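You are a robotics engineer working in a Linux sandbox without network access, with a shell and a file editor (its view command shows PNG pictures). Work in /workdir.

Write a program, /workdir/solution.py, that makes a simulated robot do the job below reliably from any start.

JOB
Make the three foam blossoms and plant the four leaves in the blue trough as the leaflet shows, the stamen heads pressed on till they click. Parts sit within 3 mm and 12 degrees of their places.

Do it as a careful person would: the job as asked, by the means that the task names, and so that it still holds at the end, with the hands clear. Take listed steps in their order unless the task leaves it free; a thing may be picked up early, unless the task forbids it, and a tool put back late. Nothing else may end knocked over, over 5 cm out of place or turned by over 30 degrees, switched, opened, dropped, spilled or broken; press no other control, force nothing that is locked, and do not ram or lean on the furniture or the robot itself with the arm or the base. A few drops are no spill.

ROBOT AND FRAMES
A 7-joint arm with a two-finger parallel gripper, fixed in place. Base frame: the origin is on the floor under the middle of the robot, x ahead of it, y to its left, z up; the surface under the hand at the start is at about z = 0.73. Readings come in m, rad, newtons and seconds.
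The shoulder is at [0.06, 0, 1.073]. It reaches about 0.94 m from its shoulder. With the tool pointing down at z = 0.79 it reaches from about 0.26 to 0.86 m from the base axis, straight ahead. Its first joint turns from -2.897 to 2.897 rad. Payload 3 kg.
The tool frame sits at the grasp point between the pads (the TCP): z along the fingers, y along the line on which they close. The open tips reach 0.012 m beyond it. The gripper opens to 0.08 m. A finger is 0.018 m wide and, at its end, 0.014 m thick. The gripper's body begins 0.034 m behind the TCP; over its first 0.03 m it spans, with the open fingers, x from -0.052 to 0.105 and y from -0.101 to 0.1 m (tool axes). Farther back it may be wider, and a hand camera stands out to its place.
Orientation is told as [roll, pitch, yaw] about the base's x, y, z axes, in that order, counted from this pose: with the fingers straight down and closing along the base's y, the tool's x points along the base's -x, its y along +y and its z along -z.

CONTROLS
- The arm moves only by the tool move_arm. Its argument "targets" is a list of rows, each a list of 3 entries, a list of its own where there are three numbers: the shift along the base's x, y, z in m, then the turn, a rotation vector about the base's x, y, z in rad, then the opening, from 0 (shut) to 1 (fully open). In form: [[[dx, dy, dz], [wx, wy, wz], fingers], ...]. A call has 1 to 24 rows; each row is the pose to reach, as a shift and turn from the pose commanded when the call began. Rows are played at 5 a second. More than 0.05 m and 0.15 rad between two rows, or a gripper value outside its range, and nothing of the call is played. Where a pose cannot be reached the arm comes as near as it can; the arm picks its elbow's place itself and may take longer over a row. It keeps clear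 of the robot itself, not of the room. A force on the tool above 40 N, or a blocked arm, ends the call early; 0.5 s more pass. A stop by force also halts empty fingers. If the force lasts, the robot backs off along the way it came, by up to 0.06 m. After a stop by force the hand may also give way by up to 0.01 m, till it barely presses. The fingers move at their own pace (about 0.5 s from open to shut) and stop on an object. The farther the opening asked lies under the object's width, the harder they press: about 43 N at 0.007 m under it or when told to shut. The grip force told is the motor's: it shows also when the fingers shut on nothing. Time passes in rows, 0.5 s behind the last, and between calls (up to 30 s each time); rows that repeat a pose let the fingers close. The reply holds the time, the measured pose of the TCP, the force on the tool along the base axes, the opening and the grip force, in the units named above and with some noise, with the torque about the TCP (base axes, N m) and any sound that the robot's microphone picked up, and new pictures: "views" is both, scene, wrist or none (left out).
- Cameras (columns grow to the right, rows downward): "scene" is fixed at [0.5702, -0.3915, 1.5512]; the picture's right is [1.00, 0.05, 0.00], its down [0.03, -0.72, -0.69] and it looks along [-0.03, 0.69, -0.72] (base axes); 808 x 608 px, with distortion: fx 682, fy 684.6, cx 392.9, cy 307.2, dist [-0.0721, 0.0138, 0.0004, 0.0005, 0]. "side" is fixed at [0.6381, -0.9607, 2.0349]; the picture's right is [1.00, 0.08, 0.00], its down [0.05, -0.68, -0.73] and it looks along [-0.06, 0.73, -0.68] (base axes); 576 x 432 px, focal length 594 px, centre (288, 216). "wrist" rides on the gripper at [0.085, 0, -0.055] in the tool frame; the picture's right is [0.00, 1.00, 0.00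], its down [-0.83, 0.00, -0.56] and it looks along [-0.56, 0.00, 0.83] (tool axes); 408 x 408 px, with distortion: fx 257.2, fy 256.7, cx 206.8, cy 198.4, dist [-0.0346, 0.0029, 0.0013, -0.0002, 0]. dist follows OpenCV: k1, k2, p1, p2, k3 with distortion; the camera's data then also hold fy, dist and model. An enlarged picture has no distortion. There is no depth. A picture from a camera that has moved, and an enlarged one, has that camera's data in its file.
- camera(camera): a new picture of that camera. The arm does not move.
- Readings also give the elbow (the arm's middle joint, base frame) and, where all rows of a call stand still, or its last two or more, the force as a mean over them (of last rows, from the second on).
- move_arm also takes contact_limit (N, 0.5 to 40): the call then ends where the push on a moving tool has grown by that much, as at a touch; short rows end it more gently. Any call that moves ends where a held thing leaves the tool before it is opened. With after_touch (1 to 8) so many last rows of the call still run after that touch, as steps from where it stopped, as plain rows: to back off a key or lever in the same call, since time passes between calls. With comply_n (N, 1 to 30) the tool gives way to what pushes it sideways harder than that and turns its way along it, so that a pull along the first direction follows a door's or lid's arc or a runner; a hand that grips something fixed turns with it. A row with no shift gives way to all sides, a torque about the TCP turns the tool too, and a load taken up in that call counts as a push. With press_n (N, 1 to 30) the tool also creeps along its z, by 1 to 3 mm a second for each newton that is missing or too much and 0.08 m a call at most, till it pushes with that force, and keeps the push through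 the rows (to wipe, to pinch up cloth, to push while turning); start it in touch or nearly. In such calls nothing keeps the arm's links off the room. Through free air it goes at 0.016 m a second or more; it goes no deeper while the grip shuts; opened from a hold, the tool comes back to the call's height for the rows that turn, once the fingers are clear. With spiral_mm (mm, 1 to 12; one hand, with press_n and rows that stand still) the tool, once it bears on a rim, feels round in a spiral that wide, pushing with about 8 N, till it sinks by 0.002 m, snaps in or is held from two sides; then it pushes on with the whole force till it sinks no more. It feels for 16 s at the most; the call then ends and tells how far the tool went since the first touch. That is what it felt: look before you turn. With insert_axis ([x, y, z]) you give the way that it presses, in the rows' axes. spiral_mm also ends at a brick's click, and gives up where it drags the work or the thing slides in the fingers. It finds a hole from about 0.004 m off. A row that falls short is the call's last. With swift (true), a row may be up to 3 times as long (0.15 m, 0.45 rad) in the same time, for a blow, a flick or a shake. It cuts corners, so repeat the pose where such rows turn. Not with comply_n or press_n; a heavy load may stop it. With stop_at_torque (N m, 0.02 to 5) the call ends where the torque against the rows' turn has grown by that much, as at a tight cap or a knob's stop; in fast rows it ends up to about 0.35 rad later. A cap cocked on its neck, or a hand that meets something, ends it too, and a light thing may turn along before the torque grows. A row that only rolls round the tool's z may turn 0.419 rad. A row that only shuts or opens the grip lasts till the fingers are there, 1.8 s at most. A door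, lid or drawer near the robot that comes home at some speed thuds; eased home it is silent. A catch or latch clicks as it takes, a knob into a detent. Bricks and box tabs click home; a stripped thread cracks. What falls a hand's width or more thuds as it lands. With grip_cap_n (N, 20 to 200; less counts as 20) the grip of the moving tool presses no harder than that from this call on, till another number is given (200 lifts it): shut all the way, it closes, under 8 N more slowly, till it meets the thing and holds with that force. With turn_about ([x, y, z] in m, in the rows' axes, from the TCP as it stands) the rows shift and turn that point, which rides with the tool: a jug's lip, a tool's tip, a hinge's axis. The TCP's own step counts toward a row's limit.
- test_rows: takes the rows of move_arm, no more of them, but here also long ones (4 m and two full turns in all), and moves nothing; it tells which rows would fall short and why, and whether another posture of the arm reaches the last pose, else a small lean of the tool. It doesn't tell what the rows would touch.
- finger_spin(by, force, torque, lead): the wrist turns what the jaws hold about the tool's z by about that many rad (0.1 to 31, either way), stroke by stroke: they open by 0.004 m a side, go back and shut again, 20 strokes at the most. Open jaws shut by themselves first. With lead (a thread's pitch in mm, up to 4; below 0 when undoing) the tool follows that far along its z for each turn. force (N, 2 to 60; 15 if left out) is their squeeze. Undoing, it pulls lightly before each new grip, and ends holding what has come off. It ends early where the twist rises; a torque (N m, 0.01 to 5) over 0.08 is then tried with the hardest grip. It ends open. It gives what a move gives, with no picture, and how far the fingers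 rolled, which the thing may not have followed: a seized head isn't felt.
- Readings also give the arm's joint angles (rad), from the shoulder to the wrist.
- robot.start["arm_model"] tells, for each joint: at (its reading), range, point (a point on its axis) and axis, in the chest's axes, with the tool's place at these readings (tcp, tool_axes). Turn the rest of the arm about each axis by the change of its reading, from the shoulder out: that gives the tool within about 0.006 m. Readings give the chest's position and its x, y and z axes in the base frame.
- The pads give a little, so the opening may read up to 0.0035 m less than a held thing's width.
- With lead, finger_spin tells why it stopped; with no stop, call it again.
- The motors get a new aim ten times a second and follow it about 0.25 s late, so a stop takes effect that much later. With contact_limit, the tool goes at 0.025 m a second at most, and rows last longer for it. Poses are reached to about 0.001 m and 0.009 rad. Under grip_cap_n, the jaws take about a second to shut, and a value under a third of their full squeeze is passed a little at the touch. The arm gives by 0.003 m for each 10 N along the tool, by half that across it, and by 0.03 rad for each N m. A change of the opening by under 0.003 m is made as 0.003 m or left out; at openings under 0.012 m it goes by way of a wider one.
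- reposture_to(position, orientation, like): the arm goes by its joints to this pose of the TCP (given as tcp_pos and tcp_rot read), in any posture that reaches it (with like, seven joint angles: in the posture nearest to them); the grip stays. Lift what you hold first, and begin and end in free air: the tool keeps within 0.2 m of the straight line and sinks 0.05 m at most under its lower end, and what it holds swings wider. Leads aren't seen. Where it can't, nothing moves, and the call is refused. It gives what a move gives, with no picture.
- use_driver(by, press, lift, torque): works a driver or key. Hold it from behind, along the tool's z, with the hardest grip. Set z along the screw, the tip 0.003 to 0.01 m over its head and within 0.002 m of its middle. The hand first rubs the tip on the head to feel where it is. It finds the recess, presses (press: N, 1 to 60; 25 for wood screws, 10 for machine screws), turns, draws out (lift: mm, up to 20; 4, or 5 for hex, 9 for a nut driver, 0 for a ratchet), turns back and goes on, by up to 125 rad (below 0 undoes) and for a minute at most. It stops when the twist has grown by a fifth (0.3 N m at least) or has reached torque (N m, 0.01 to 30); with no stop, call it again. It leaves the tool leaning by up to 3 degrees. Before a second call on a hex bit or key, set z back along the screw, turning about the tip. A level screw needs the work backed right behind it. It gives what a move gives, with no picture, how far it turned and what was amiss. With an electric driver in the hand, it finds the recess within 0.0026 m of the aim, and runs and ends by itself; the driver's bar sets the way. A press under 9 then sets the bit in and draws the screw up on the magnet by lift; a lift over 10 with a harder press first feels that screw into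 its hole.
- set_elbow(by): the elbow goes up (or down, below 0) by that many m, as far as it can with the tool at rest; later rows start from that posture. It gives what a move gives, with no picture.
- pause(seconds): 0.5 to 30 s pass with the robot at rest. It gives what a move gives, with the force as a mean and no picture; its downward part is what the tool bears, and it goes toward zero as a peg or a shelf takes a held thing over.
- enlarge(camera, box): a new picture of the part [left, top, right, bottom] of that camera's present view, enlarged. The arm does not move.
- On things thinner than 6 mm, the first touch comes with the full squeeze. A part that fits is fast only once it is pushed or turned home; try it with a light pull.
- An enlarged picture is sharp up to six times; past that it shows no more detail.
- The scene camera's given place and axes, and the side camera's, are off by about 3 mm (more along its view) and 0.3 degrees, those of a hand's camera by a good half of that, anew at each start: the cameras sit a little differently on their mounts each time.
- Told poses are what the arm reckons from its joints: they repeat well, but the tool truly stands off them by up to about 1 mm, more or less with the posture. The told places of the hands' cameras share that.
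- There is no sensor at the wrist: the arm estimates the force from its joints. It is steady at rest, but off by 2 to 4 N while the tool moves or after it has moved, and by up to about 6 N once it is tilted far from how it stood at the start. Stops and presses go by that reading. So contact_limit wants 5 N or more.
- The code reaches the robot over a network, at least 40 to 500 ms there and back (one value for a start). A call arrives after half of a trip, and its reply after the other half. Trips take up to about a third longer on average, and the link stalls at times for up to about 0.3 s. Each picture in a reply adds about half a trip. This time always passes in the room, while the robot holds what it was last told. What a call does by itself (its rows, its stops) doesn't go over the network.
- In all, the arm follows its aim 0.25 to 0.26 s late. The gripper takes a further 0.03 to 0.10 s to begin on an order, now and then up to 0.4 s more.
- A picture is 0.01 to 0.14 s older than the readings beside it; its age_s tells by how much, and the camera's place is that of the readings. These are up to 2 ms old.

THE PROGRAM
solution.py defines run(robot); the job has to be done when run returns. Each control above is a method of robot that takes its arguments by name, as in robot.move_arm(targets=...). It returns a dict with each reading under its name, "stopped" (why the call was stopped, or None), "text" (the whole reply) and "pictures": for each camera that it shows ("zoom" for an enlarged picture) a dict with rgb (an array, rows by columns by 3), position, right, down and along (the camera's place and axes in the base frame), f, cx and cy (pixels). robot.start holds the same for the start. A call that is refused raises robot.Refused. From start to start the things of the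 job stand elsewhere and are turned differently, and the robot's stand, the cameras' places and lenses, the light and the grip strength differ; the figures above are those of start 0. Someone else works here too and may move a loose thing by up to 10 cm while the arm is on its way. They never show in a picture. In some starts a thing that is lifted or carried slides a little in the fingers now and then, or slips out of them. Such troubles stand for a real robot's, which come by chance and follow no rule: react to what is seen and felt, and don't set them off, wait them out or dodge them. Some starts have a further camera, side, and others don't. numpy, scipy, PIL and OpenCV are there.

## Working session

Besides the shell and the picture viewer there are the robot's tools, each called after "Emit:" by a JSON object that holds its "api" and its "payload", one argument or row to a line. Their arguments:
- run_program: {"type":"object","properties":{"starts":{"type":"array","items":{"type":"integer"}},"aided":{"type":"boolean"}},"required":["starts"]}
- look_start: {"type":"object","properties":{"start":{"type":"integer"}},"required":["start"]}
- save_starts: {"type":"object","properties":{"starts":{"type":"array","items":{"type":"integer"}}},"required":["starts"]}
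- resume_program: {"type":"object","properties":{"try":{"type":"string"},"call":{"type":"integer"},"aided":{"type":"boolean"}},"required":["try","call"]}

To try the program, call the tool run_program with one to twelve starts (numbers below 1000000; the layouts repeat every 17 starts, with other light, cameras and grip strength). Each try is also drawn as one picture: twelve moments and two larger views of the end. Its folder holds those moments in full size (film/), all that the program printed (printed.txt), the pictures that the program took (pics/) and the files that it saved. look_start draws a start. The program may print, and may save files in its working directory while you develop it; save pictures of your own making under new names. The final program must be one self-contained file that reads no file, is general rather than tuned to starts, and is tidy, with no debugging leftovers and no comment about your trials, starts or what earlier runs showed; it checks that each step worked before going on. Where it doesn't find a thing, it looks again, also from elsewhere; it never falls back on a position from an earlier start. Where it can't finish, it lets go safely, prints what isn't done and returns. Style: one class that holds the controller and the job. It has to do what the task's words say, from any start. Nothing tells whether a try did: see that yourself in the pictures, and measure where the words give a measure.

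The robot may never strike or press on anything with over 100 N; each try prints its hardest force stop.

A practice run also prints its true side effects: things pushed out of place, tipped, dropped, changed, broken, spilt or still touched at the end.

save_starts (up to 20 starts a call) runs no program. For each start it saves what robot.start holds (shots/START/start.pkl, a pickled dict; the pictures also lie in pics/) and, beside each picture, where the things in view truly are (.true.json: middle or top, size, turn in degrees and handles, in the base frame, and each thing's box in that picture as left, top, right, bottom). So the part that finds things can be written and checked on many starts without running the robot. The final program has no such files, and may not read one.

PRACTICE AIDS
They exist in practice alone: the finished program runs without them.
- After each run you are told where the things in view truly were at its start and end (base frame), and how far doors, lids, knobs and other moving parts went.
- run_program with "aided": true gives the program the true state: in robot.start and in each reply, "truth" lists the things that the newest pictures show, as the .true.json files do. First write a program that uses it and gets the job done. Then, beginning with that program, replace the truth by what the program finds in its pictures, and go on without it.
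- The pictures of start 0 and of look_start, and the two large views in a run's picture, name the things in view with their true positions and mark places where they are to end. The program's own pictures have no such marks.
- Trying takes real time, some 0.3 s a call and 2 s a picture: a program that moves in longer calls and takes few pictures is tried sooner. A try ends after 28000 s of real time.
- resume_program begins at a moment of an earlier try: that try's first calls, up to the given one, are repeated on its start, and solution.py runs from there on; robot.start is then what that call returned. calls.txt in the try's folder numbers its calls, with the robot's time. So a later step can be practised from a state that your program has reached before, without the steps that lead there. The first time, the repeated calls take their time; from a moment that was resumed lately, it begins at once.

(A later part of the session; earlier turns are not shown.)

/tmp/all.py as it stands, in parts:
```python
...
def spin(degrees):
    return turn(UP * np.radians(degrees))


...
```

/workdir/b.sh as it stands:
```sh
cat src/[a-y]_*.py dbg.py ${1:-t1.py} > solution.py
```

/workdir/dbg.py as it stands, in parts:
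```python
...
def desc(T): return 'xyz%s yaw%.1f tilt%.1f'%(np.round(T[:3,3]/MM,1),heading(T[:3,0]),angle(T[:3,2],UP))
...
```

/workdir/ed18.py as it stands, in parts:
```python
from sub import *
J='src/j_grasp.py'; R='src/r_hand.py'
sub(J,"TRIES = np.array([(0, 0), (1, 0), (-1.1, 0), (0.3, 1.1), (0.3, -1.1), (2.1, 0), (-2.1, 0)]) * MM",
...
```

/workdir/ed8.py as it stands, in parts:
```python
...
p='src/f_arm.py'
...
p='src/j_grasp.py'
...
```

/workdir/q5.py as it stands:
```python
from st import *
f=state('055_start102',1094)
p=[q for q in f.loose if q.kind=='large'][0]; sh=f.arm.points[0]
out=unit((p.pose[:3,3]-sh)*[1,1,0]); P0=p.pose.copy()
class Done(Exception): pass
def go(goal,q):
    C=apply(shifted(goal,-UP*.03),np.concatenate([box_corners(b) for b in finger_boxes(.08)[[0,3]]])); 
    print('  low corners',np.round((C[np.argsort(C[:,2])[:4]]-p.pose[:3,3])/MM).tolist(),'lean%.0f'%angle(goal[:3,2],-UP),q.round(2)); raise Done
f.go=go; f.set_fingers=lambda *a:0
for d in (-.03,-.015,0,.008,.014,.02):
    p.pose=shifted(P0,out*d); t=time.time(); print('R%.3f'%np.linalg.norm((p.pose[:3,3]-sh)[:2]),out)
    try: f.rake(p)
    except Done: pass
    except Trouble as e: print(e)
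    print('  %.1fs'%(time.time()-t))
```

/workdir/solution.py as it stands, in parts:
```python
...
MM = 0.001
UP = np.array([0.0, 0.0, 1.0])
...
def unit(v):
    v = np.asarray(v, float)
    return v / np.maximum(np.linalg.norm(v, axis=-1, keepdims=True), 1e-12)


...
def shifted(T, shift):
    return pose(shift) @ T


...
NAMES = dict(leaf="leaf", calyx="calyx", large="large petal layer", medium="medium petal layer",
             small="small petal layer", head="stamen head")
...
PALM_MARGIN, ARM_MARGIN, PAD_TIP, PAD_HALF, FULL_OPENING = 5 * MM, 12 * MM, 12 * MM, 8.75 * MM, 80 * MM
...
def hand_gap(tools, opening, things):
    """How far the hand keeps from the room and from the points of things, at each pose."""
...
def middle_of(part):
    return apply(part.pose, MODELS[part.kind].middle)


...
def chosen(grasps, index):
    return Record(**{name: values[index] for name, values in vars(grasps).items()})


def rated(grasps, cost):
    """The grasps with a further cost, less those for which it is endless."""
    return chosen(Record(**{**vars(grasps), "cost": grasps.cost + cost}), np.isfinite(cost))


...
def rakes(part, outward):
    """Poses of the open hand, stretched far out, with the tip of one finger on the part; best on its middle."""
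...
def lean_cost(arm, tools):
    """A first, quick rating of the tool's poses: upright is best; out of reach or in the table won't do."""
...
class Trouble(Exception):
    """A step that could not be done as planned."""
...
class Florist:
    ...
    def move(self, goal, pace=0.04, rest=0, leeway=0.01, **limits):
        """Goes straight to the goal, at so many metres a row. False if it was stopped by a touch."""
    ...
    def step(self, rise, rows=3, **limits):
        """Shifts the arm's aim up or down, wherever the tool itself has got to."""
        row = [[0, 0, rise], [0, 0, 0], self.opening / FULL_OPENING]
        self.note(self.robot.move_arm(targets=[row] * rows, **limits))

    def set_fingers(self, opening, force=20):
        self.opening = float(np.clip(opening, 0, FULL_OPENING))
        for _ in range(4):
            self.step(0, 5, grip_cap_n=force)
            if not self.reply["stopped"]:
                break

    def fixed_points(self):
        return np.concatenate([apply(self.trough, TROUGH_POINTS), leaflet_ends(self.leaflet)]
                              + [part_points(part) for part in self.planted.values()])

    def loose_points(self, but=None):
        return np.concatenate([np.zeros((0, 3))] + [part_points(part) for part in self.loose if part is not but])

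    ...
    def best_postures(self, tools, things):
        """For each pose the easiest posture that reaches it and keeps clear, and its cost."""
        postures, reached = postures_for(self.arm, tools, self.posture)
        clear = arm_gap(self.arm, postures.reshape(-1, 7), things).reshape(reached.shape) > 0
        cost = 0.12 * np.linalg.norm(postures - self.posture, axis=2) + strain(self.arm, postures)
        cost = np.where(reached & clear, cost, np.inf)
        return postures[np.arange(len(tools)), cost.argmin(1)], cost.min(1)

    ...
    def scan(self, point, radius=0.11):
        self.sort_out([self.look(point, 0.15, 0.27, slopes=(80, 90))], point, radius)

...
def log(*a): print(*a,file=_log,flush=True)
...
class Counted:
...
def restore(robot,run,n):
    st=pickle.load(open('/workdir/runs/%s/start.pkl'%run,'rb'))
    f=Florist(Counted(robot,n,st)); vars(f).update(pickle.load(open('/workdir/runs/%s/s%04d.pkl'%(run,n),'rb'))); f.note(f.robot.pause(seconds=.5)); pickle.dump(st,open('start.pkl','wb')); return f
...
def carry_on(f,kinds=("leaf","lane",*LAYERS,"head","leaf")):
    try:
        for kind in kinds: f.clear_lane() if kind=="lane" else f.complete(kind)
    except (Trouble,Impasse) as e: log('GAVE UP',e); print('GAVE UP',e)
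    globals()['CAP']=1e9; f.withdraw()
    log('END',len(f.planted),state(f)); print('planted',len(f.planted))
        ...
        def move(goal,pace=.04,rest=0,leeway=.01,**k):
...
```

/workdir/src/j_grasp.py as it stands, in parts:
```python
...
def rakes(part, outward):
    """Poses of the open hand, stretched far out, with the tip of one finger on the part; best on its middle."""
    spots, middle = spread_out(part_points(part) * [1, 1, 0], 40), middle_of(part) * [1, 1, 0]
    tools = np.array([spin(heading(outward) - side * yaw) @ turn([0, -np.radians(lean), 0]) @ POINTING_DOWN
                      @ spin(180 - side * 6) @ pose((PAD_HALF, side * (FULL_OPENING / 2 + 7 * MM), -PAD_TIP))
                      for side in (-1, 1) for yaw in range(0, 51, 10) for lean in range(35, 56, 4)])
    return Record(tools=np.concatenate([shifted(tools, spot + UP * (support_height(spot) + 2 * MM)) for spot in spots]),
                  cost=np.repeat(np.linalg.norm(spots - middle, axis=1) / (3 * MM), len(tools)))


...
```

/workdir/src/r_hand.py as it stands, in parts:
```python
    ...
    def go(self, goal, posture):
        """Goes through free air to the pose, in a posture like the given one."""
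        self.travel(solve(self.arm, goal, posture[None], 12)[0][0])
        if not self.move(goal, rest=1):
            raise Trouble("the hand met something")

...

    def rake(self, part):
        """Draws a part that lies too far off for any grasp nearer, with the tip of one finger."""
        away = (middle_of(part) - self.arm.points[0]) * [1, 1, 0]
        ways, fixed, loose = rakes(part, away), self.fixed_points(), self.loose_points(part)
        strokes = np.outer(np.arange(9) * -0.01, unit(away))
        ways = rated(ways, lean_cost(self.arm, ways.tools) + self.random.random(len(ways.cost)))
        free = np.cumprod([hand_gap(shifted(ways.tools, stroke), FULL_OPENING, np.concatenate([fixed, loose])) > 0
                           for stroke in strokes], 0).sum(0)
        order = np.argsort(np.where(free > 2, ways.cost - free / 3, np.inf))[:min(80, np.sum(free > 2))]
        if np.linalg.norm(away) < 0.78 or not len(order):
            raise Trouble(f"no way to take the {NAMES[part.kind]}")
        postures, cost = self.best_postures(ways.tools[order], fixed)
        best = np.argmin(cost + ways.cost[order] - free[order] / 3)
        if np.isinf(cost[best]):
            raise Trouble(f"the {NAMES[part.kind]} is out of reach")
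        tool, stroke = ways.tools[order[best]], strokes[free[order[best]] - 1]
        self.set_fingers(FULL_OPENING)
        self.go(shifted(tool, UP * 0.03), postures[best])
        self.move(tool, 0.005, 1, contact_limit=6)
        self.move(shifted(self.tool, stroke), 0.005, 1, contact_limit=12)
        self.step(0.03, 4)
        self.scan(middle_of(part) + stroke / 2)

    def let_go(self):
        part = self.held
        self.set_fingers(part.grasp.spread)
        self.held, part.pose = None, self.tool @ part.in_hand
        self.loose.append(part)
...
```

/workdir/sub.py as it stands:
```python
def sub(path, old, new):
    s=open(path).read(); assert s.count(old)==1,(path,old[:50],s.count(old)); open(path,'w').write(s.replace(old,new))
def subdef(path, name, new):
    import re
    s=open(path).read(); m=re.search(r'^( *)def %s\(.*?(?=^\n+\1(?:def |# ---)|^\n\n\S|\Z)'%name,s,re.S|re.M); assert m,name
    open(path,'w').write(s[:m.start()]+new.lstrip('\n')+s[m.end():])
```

View /tmp/m.png

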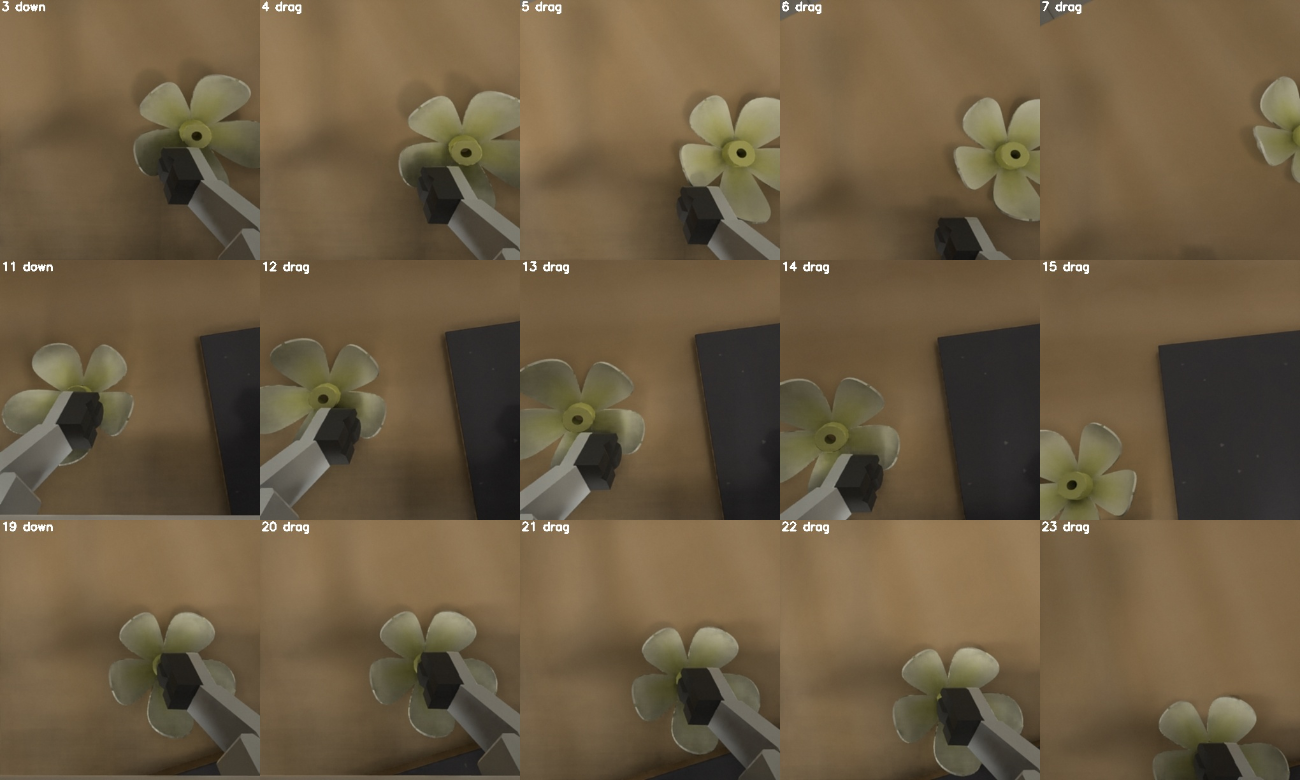

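```bash
cd /workdir && cat > e1.py <<'E'
from sub import *
subdef('src/r_hand.py','rake','''
    def rake(self, part):
        """Draws a part that lies too far off for any grasp nearer, pressing on it with the tip of one finger."""
        away = (middle_of(part) - self.arm.points[0]) * [1, 1, 0]
        ways, strokes = rakes(part, away), np.outer(np.arange(9) * -0.01, unit(away))
        ways = rated(ways, lean_cost(self.arm, ways.tools) + self.random.random(len(ways.cost)))
        things = np.concatenate([self.fixed_points(), self.loose_points(part)])
        free = np.cumprod([hand_gap(shifted(ways.tools, stroke), FULL_OPENING, things) > 0 for stroke in strokes], 0)
        ways.stroke = strokes[free.sum(0) - 1]
        ways = rated(ways, np.where(free[2], -free.sum(0) / 3, np.inf))
        if np.linalg.norm(away) < 0.78 or not len(ways.cost):
            raise Trouble(f"no way to take the {NAMES[part.kind]}")
        ways = chosen(ways, np.argsort(ways.cost)[:100])
        postures, cost = self.best_postures(ways.tools, things)
        if np.isinf(cost.min()):
            raise Trouble(f"the {NAMES[part.kind]} is out of reach")
        best = np.argmin(cost + ways.cost)
        self.set_fingers(FULL_OPENING)
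        self.go(shifted(ways.tools[best], UP * 0.03), postures[best])
        self.move(ways.tools[best], 0.005, 1)
        for _ in range(7):
            if self.reply["wrist_force"][2] < 11:
                self.step(-1.5 * MM)
        self.move(shifted(self.tool, ways.stroke[best]), 0.005, 1, leeway=0.03)
        self.step(0.04, 4)
        self.scan(middle_of(part) + ways.stroke[best] / 2)
''')
E
python3 e1.py; cat > t5.py <<'E'
def run(robot):
    f=restore(robot,'055_start102',1094); carry_on(f,("large",))
    real=within_reach
    for kind in ("medium","small","head"):
        part=max([p for p in f.loose if p.kind==kind],key=lambda p:np.linalg.norm((middle_of(p)-f.arm.points[0])[:2]))
        P=f.arm.points[0].copy(); log(kind,'R',np.linalg.norm((middle_of(part)-P)[:2]))
        try: f.rake(part)
        except Trouble: pass
E
sed -i 's/np.linalg.norm(away) < 0.78 or/np.linalg.norm(away) < RAKE_FROM or/' src/r_hand.py; sh b.sh t5.py; sed -i 's/< RAKE_FROM/< 0.5/' solution.py;  sed -i 's/< RAKE_FROM/< 0.78/' src/r_hand.py; awk 'length>120' src/*.py
```

```text
(no output)
```

Emit:
{"api": "resume_program", "payload": {
  "try": "055_start102",
  "call": 1094
}}

```text
start 102: the program ran to its end; ended at 1545 s after 139 calls; force stops 0; side effects: blossom stamens is still touched; picture: runs/059_start102/film.png
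truly, at the start (base frame, m): calyx middle [0.358, 0.471, 0.742], turned -120.0 degrees; large petal layer middle [0.419, 0.75, 0.742], turned -120.0 degrees; medium petal layer middle [0.287, 0.539, 0.743], turned 120.0 degrees; small petal layer middle [0.478, 0.445, 0.744], turned -141.0 degrees; calyx middle [0.43, 0.472, 0.742], turned 124.0 degrees; large petal layer middle [0.295, 0.694, 0.742], turned 26.0 degrees; medium petal layer middle [0.392, 0.619, 0.743], turned -11.0 degrees; small petal layer middle [0.52, 0.397, 0.744], turned 140.0 degrees; calyx middle [0.583, 0.597, 0.742], turned 15.0 degrees; large petal layer middle [0.332, 0.806, 0.736], turned -136.0 degrees; medium petal layer middle [0.459, 0.667, 0.743], turned -138.0 degrees; small petal layer middle [0.585, 0.33, 0.744], turned 55.0 degrees; leaf pick middle [0.596, 0.127, 0.744], turned -65.0 degrees; leaf pick middle [0.783, 0.033, 0.745], turned 45.0 degrees; leaf pick middle [0.636, 0.105, 0.749], turned -119.0 degrees; leaf pick middle [0.838, 0.341, 0.751], turned 64.0 degrees
truly, at the end (base frame, m): calyx middle [0.691, 0.383, 0.812], turned -113.0 degrees; large petal layer middle [0.553, 0.517, 0.824], turned 172.0 degrees; medium petal layer middle [0.28, 0.524, 0.743], turned 121.0 degrees; small petal layer middle [0.474, 0.435, 0.744], turned -140.0 degrees; large petal layer middle [0.624, 0.45, 0.842], turned -42.0 degrees; medium petal layer middle [0.372, 0.604, 0.743], turned -53.0 degrees; small petal layer middle [0.517, 0.388, 0.744], turned 142.0 degrees; large petal layer middle [0.691, 0.384, 0.824], turned -115.0 degrees; medium petal layer middle [0.411, 0.587, 0.744], turned -129.0 degrees; small petal layer middle [0.517, 0.286, 0.744], turned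 70.0 degrees; leaf pick middle [0.533, 0.432, 0.779], turned -149.0 degrees; leaf pick middle [0.472, 0.501, 0.779], turned 179.0 degrees; leaf pick middle [0.607, 0.36, 0.779], turned -119.0 degrees; leaf pick middle [0.681, 0.302, 0.779], turned -80.0 degrees; stamen head middle [0.717, 0.217, 0.744], turned -26.0 degrees; stamen head middle [0.818, 0.228, 0.744], turned 112.0 degrees
planted 10
```

```bash
cd /workdir && cut -c1-200 runs/059_start102/log.txt | grep -v "slack"
```

```text
== large petal layer of blossom 3 cpu2 real1 #1095 t1346 tcp[-412.9   63.6  167. ] ln34 w64.7 g0.0 F[ 0.7 -0.3  0.4]
 plan none 0.2s xyz[-491.2  115.9  -46. ] yaw54.7 tilt0.0
 look1 1.0s [-472.   82.  -40.] large[-461   48] ['d001']
  RAKED 1.4s xyz[-491.2  115.9  -46. ] yaw54.7 tilt0.0 #1116 t1378 tcp[-472.5   41.6  136.2] ln34 w79.6 g0.1 F[-0.2 -1.1 -0.3]
== large petal layer of blossom 3 cpu3 real33 #1116 t1378 tcp[-472.5   41.6  136.2] ln34 w79.6 g0.1 F[-0.2 -1.1 -0.3]
 look2 1.4s [-461.   48.  -38.] large[-461   48] ['d002', 'd003']
 plan 0.7s xyz[-462.5   47.8  -46.6] yaw-6.5 tilt0.4 -> rest xyz[-350.3  -99.3  -38.8] yaw120.0 tilt0.0 c16.4 G [-3.3  2.6 16. ] th25 ln26 w59
    stop 1139 stopped in row 3: the held thing left the tool; the commanded pose is now the measured one
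  grip #1140 t1409 tcp[-465.    50.7  -30.9] ln25 w51.1 g1.2 F[ 0.3 -0.7 -0.6]
  held moved1.4 [ 9.2 -0.1 12.9] xyz[-462.7   48.8   -1.7] yaw-7.4 tilt0.2 fit0.76 n35 sq0.07 d004 #1144 t1413 tcp[-465.3   50.5   14.2] ln25 w51.1 g1.8 F[-0.6  0.1  0. ]
  held moved0.1 [ 9.2 -0.2 13. ] xyz[95.7 21.7 79.1] yaw-0.3 tilt0.2 fit0.76 n35 sq0.07 d005 #1150 t1423 tcp[92.7 23.3 95.3] ln25 w51.1 g1.8 F[ 0.5 -0.8  0.5]
  NO SLACK [ 0.1 -0.9 -0.2] fit0.28 n1 sq0.00 d006
  TROUGH xyz[ 2.3 -7.1  0. ] yaw1.0 tilt0.0
  held moved0.2 [ 9.1 -0.1 13.1] xyz[98.1 15.7 78.8] yaw1.1 tilt0.4 fit0.78 n35 sq0.07 d007 #1163 t1449 tcp[95.3 17.3 94.8] ln26 w51.1 g1.1 F[ 0.4 -0.4  0.9]
  hover home xyz[97.  16.3 44.6] yaw1.0 tilt0.0
  held moved2.1 [ 8.  -0.2 13.8] xyz[95.8 16.8 64.1] yaw1.4 tilt4.1 fit0.74 n35 sq0.07 d008 #1170 t1457 tcp[94.1 17.9 80.3] ln25 w51.1 g1.6 F[-0.8  0.2  0.8]
  lower True #1171 t1461 tcp[95.2 17.4 60.7] ln26 w51.1 g1.5 F[ 0.3 -1.7  0.6]
  SITS d0.5 a0.3/0.8 xyz[96.8 16.4 41.5] yaw1.8 tilt0.3 fit0.81 n6 sq-0.00 d009
 review large petal layer of blossom 1 #1175
  SITS d0.7 a0.1/0.0 xyz[-92.7  12.6  41.9] yaw1.0 tilt0.1 fit0.80 n6 sq0.00 d010
 review large petal layer of blossom 2 #1181
  SITS d0.9 a0.2/1.8 xyz[ 2.6 14.4 59.6] yaw2.8 tilt0.2 fit0.81 n6 sq-0.00 d011
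 review large petal layer of blossom 3 #1187
  SITS d0.4 a0.6/1.0 xyz[96.9 16.7 41.6] yaw2.0 tilt0.6 fit0.80 n6 sq-0.00 d012
END 10 #1197 t1485 tcp[   0.3 -160.   220.1] ln0 w65.1 g0.0 F[-1.8 -0.6  1. ]
medium R 0.7771580682050487
 look1 2.5s [-256.   14.  -32.] medium[-244  -36] medium[-284  -52] ['d013']
  RAKED 4.1s xyz[-266.7   53.1  -38.6] yaw-20.9 tilt1.7 #1215 t1511 tcp[-255.4  -25.9  145.4] ln34 w80.0 g0.1 F[-0.6 -1.  -0.6]
small R 0.6193847355926625
 look1 1.3s [  52. -137.  -31.] small[ -27 -104] small[-96 -90] small[  44 -176] ['d014']
  RAKED 3.5s xyz[ 59.8 -97.8 -39. ] yaw27.7 tilt3.5 #1228 t1534 tcp[  17.8 -156.9  145.6] ln34 w80.0 g0.1 F[ 0.6 -0.1 -0. ]
head R 0.8555143742507056
  !! rake a pose is out of reach | #1233 t1544 tcp[416.4 -27.7 -12.8] ln36 w79.6 g0.1 F[-1.8 -2.2 18.2] 
```

```bash
cd /workdir && cat > e1.py <<'E'
from sub import *
sub('src/r_hand.py','''        self.go(shifted(ways.tools[best], UP * 0.03), postures[best])
        self.move(ways.tools[best], 0.005, 1)
        for _ in range(7):
            if self.reply["wrist_force"][2] < 11:
                self.step(-1.5 * MM)
''','''        self.go(shifted(ways.tools[best], UP * 0.026), postures[best])
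        for _ in range(19):
            if self.reply["wrist_force"][2] < 11:
                self.step(-2 * MM)
''')
sub('src/r_hand.py','np.linalg.norm(away) < 0.78','np.linalg.norm(away) < 0.84')
sub('src/j_grasp.py','spin(180 - side * 6)','spin(180 - side * 11)')
E
python3 e1.py; export OMP_NUM_THREADS=1 OPENBLAS_NUM_THREADS=1; sed -i 's/-UP\*.03/-UP*.026/' q5.py; python3 q5.py
cat > t5.py <<'E'
def run(robot):
    f=restore(robot,'055_start102',1094); carry_on(f,("large",))
    for kind in ("head",):
        part=max([p for p in f.loose if p.kind==kind],key=lambda p:np.linalg.norm((middle_of(p)-f.arm.points[0])[:2]))
        P=f.arm.points[0].copy(); log(kind,'R',np.linalg.norm((middle_of(part)-P)[:2]),desc(part.pose))
        try: f.rake(part)
        except Trouble: pass
E
sh b.sh t5.py
```

```text
R0.886 [-0.4514  0.8923 -0.    ]
  low corners [[-5.0, 0.0, 0.0], [9.0, -1.0, 2.0], [-5.0, 14.0, 11.0], [88.0, -7.0, 11.0]] lean39 [ 1.36  1.43 -0.27  0.75 -0.45  0.53 -2.16]
  0.6s
R0.901 [-0.4514  0.8923 -0.    ]
  low corners [[6.0, -1.0, 0.0], [-1.0, -13.0, 2.0], [17.0, -6.0, 12.0], [-4.0, 7.0, 13.0]] lean47 [1.25 1.47 0.02 0.67 1.02 0.57 1.86]
  0.4s
R0.916 [-0.4514  0.8923 -0.    ]
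  low corners [[3.0, -18.0, 0.0], [17.0, -20.0, 2.0], [0.0, -30.0, 12.0], [3.0, -6.0, 13.0]] lean47 [ 1.4   1.48 -0.37  0.71 -0.58  0.48 -1.97]
  0.2s
R0.924 [-0.4514  0.8923 -0.    ]
  low corners [[-1.0, -29.0, 0.0], [13.0, -28.0, 2.0], [-1.0, -41.0, 12.0], [-3.0, -17.0, 13.0]] lean47 [ 1.36  1.5  -0.34  0.7  -0.54  0.33 -2.15]
  0.0s
R0.930 [-0.4514  0.8923 -0.    ]
no way to take the large petal layer
  0.0s
R0.936 [-0.4514  0.8923 -0.    ]
no way to take the large petal layer
  0.0s
```

Emit:
{"api": "resume_program", "payload": {
  "try": "055_start102",
  "call": 1094
}}

```text
start 102: the program ran to its end; ended at 1558 s after 167 calls; force stops 0; side effects: none; picture: runs/060_start102/film.png
truly, at the start (base frame, m): calyx middle [0.358, 0.471, 0.742], turned -120.0 degrees; large petal layer middle [0.419, 0.75, 0.742], turned -120.0 degrees; medium petal layer middle [0.287, 0.539, 0.743], turned 120.0 degrees; small petal layer middle [0.478, 0.445, 0.744], turned -141.0 degrees; calyx middle [0.43, 0.472, 0.742], turned 124.0 degrees; large petal layer middle [0.295, 0.694, 0.742], turned 26.0 degrees; medium petal layer middle [0.392, 0.619, 0.743], turned -11.0 degrees; small petal layer middle [0.52, 0.397, 0.744], turned 140.0 degrees; calyx middle [0.583, 0.597, 0.742], turned 15.0 degrees; large petal layer middle [0.332, 0.806, 0.736], turned -136.0 degrees; medium petal layer middle [0.459, 0.667, 0.743], turned -138.0 degrees; small petal layer middle [0.585, 0.33, 0.744], turned 55.0 degrees; leaf pick middle [0.596, 0.127, 0.744], turned -65.0 degrees; leaf pick middle [0.783, 0.033, 0.745], turned 45.0 degrees; leaf pick middle [0.636, 0.105, 0.749], turned -119.0 degrees; leaf pick middle [0.838, 0.341, 0.751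], turned 64.0 degrees
truly, at the end (base frame, m): calyx middle [0.693, 0.388, 0.812], turned -114.0 degrees; large petal layer middle [0.558, 0.524, 0.824], turned 171.0 degrees; medium petal layer middle [0.287, 0.539, 0.743], turned 120.0 degrees; small petal layer middle [0.478, 0.445, 0.744], turned -141.0 degrees; large petal layer middle [0.628, 0.456, 0.842], turned -43.0 degrees; medium petal layer middle [0.392, 0.619, 0.743], turned -11.0 degrees; small petal layer middle [0.52, 0.397, 0.744], turned 140.0 degrees; large petal layer middle [0.692, 0.39, 0.824], turned 172.0 degrees; medium petal layer middle [0.459, 0.667, 0.743], turned -138.0 degrees; small petal layer middle [0.585, 0.33, 0.744], turned 55.0 degrees; leaf pick middle [0.536, 0.439, 0.779], turned -150.0 degrees; leaf pick middle [0.476, 0.512, 0.779], turned 173.0 degrees; leaf pick middle [0.609, 0.366, 0.779], turned -120.0 degrees; leaf pick middle [0.682, 0.306, 0.779], turned -80.0 degrees; stamen head middle [0.717, 0.222, 0.744], turned -27.0 degrees; stamen head middle [0.818, 0.231, 0.744], turned 110.0 degrees
planted 10
```

```bash
cd /workdir && cut -c1-200 runs/060_start102/log.txt | grep -v "slack\|review\|SITS"; grep -n -B8 -A6 "passed its limit" runs/055_start95/log.txt | cut -c1-200
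```

```text
== large petal layer of blossom 3 cpu2 real1 #1095 t1346 tcp[-412.9   63.6  167.1] ln34 w64.7 g0.0 F[ 0.6 -0.3  0.5]
 plan none 0.2s xyz[-491.2  115.9  -46. ] yaw54.7 tilt0.0
 look1 0.8s [-472.   82.  -40.] large[-481  110] ['d001']
  RAKED 1.2s xyz[-491.2  115.9  -46. ] yaw54.7 tilt0.0 #1121 t1381 tcp[-393.5   36.4  117. ] ln52 w79.6 g0.2 F[ 1.2 -0.6 -1. ]
== large petal layer of blossom 3 cpu3 real20 #1121 t1381 tcp[-393.5   36.4  117. ] ln52 w79.6 g0.2 F[ 1.2 -0.6 -1. ]
 look2 1.7s [-481.  110.  -39.] large[-482  110] ['d002', 'd003']
 plan none 0.2s xyz[-483.   108.6  -46.9] yaw42.8 tilt0.5
 look1 1.1s [-464.   74.  -41.] large[-456   51] ['d004']
  RAKED 1.6s xyz[-483.   108.6  -46.9] yaw42.8 tilt0.5 #1159 t1431 tcp[-463.5   34.1  136.1] ln34 w79.6 g0.1 F[-1.6 -2.2  1.6]
== large petal layer of blossom 3 cpu7 real52 #1159 t1431 tcp[-463.5   34.1  136.1] ln34 w79.6 g0.1 F[-1.6 -2.2  1.6]
 look2 1.5s [-456.   51.  -39.] large[-455   49] ['d005', 'd006']
 plan 0.8s xyz[-456.9   49.8  -46.6] yaw-19.8 tilt0.1 -> rest xyz[-349.2 -100.1  -38.8] yaw0.0 tilt0.0 c16.0 G [ 7.9 -0.3 16.2] th26 ln26 w58
    stop 1178 stopped in row 4: the held thing left the tool; the commanded pose is now the measured one
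  grip #1179 t1457 tcp[-449.9   46.4  -30.6] ln26 w49.5 g2.2 F[-0.7 -1.3 -0.2]
  held moved1.8 [-1.4  0.  17.7] xyz[-457.8   48.8   -1.8] yaw-20.0 tilt0.7 fit0.75 n35 sq0.10 d007 #1183 t1461 tcp[-449.9   46.2   14.1] ln26 w49.5 g1.9 F[-0.1 -2.3  0.4]
  held moved0.6 [-1.6  0.2 18.1] xyz[94.2 21.7 78.8] yaw-71.4 tilt0.6 fit0.81 n1 sq0.10 d008 #1188 t1470 tcp[97.1 13.1 94.7] ln26 w49.5 g2.1 F[-0.6 -0.9  0.7]
  hover home xyz[95.2 21.7 44.7] yaw-72.0 tilt0.0
  held moved3.1 [-3.1  0.2 18.2] xyz[95.2 22.6 65.8] yaw-73.1 tilt8.0 fit0.78 n1 sq0.10 d009 #1192 t1473 tcp[98.2 12.8 81.2] ln26 w49.5 g2.3 F[ 0.1 -0.5  1.8]
  held moved0.2 [-3.2  0.2 18.3] xyz[94.9 22.9 78.8] yaw-72.1 tilt8.1 fit0.80 n1 sq0.10 d010 #1194 t1475 tcp[97.9 12.7 94.4] ln26 w49.5 g2.5 F[-0.1 -1.4  0.6]
  lower False #1194 t1475 tcp[97.9 12.7 94.4] ln26 w49.5 g2.5 F[-0.1 -1.4  0.6]
  held moved0.9 [-2.6 -0.  17.9] xyz[95.6 20.2 79.9] yaw-72.5 tilt1.0 fit0.77 n35 sq0.10 d011 #1199 t1479 tcp[97.7 13.  96.2] ln18 w49.5 g2.3 F[ 0.7 -0.3  0.3]
  hover home xyz[95.6 20.6 45. ] yaw-72.0 tilt0.0
  held moved5.2 [-5.3  0.1 18.4] xyz[94.7 23.  65.4] yaw-71.7 tilt12.3 fit0.75 n35 sq0.11 d012 #1205 t1486 tcp[98.3 13.1 81.2] ln19 w49.5 g2.0 F[ 0.6  0.4 -0.2]
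  held moved0.6 [-4.9  0.  18.1] xyz[95.2 21.4 80.2] yaw-71.7 tilt11.4 fit0.76 n35 sq0.10 d013 #1207 t1490 tcp[98.3 12.3 96.3] ln18 w49.5 g1.7 F[-0.8 -0.3  0.8]
  lower False #1207 t1490 tcp[98.3 12.3 96.3] ln18 w49.5 g1.7 F[-0.8 -0.3  0.8]
  held moved0.5 [-5.2  0.2 18.2] xyz[95.5 21.9 79. ] yaw-72.5 tilt0.5 fit0.74 n35 sq0.10 d014 #1212 t1497 tcp[97.8 15.3 96.8] ln7 w49.5 g1.8 F[-0.2 -0.6  1.3]
  hover home xyz[95.  22.9 45. ] yaw-72.0 tilt0.0
  held moved0.1 [-5.1  0.1 18.2] xyz[94.7 22.4 65.7] yaw-71.7 tilt0.4 fit0.75 n35 sq0.10 d015 #1216 t1502 tcp[97.4 16.  83.3] ln6 w49.5 g2.1 F[-0.8 -1.4  1.5]
  lower True #1217 t1507 tcp[96.8 16.4 62.2] ln6 w49.5 g2.0 F[-1.4 -2.1  0.8]
END 10 #1243 t1534 tcp[   0.4 -159.5  219.8] ln0 w64.7 g0.0 F[ 0.3 -0.7  1.2]
head R 0.8555143742507056 xyz[382.3  16.6 -41.2] yaw57.4 tilt77.2
 look1 2.4s [388.   4. -38.] head[296  -3] head[393   9] ['d020']
  RAKED 3.2s xyz[382.3  16.6 -41.2] yaw57.4 tilt77.2 #1261 t1557 tcp[353.8 -16.3 138.3] ln34 w79.6 g0.0 F[-0.2 -1.5  0.1]
237-  slack [-0.1  0.  -0. ] fit0.96
238-  hover home xyz[-0.1 22.  62.9] yaw0.0 tilt0.0
239-  held moved1.8 [-2.6 -1.3 16.9] xyz[-1.2 23.3 83.5] yaw0.1 tilt3.5 fit0.79 n1 sq0.11 d115 #888 t1074 tcp[ -0.7  20.5 100.3] ln1 w47.6 g2.2 F[0.5 2.6 0.3]
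240-  lower True #889 t1077 tcp[-0.2 20.  79.7] ln0 w47.6 g2.7 F[-1.8 -1.2 -1.8]
241-  slack [-0.   0.   0.1] fit0.95
242-  SITS d0.3 a0.8/1.2 xyz[ 0.3 22.1 59.8] yaw-1.2 tilt0.8 fit0.84 n6 sq0.00 d116
243-== large petal layer of blossom 3 cpu154 real1127 #893 t1080 tcp[ -0.8  19.7 114.5] ln1 w69.6 g0.0 F[ 0.9 -0.6 -1. ]
244- plan 0.7s xyz[-456.1   53.   -46. ] yaw14.4 tilt0.0 -> rest xyz[-350.5 -100.6  -38.8] yaw-120.0 tilt0.0 c17.5 G [-2.9  2.3 15.6] th34 ln34 w59
245:    stop 906 stopped in row 5: the force on the tool passed its limit at 40 N (the readings are from af
246-    stop 907 stopped in row 4: the held thing left the tool; the commanded pose is now the measured one
247-  grip #908 t1103 tcp[-459.6   54.3  -30.8] ln34 w50.2 g1.9 F[ 1.  -1.7 -3.1]
248-  held moved2.3 [-13.    0.   11.6] xyz[-455.8   52.4   -2.6] yaw14.3 tilt1.4 fit0.85 n1 sq0.10 d117 #912 t1107 tcp[-459.8   54.    14.5] ln34 w50.2 g1.9 F[ 1.1  0.4 -2.6]
249-  held moved0.5 [-12.7   0.   11.5] xyz[94.7 22.9 79.9] yaw-0.0 tilt0.5 fit0.81 n1 sq0.10 d118 #917 t1114 tcp[91.8 25.2 96.8] ln35 w50.2 g2.1 F[-0.6  3.4 -1.3]
250-  slack [-0.1  0.2 -0.1] fit0.97
251-  hover home xyz[94.9 22.2 44.8] yaw0.0 tilt0.0
```

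```bash
cd /workdir && cat src/[a-z]_*.py > /tmp/final.py && wc -l /tmp/final.py && python3 -m pyflakes /tmp/final.py 2>&1 | head; python3 - <<'E'
import ast,re
s=open('/tmp/final.py').read(); t=ast.parse(s)
names=[n.name for n in ast.walk(t) if isinstance(n,(ast.FunctionDef,ast.ClassDef))]+[x.id for n in t.body if isinstance(n,ast.Assign) for tt in n.targets for x in ast.walk(tt) if isinstance(x,ast.Name)]
print([n for n in names if len(re.findall(r'\b%s\b'%n,s))<2])
E
sh b.sh
```

```text
2305 /tmp/final.py
python3.13: No module named pyflakes
['__init__', 'WALL']
```

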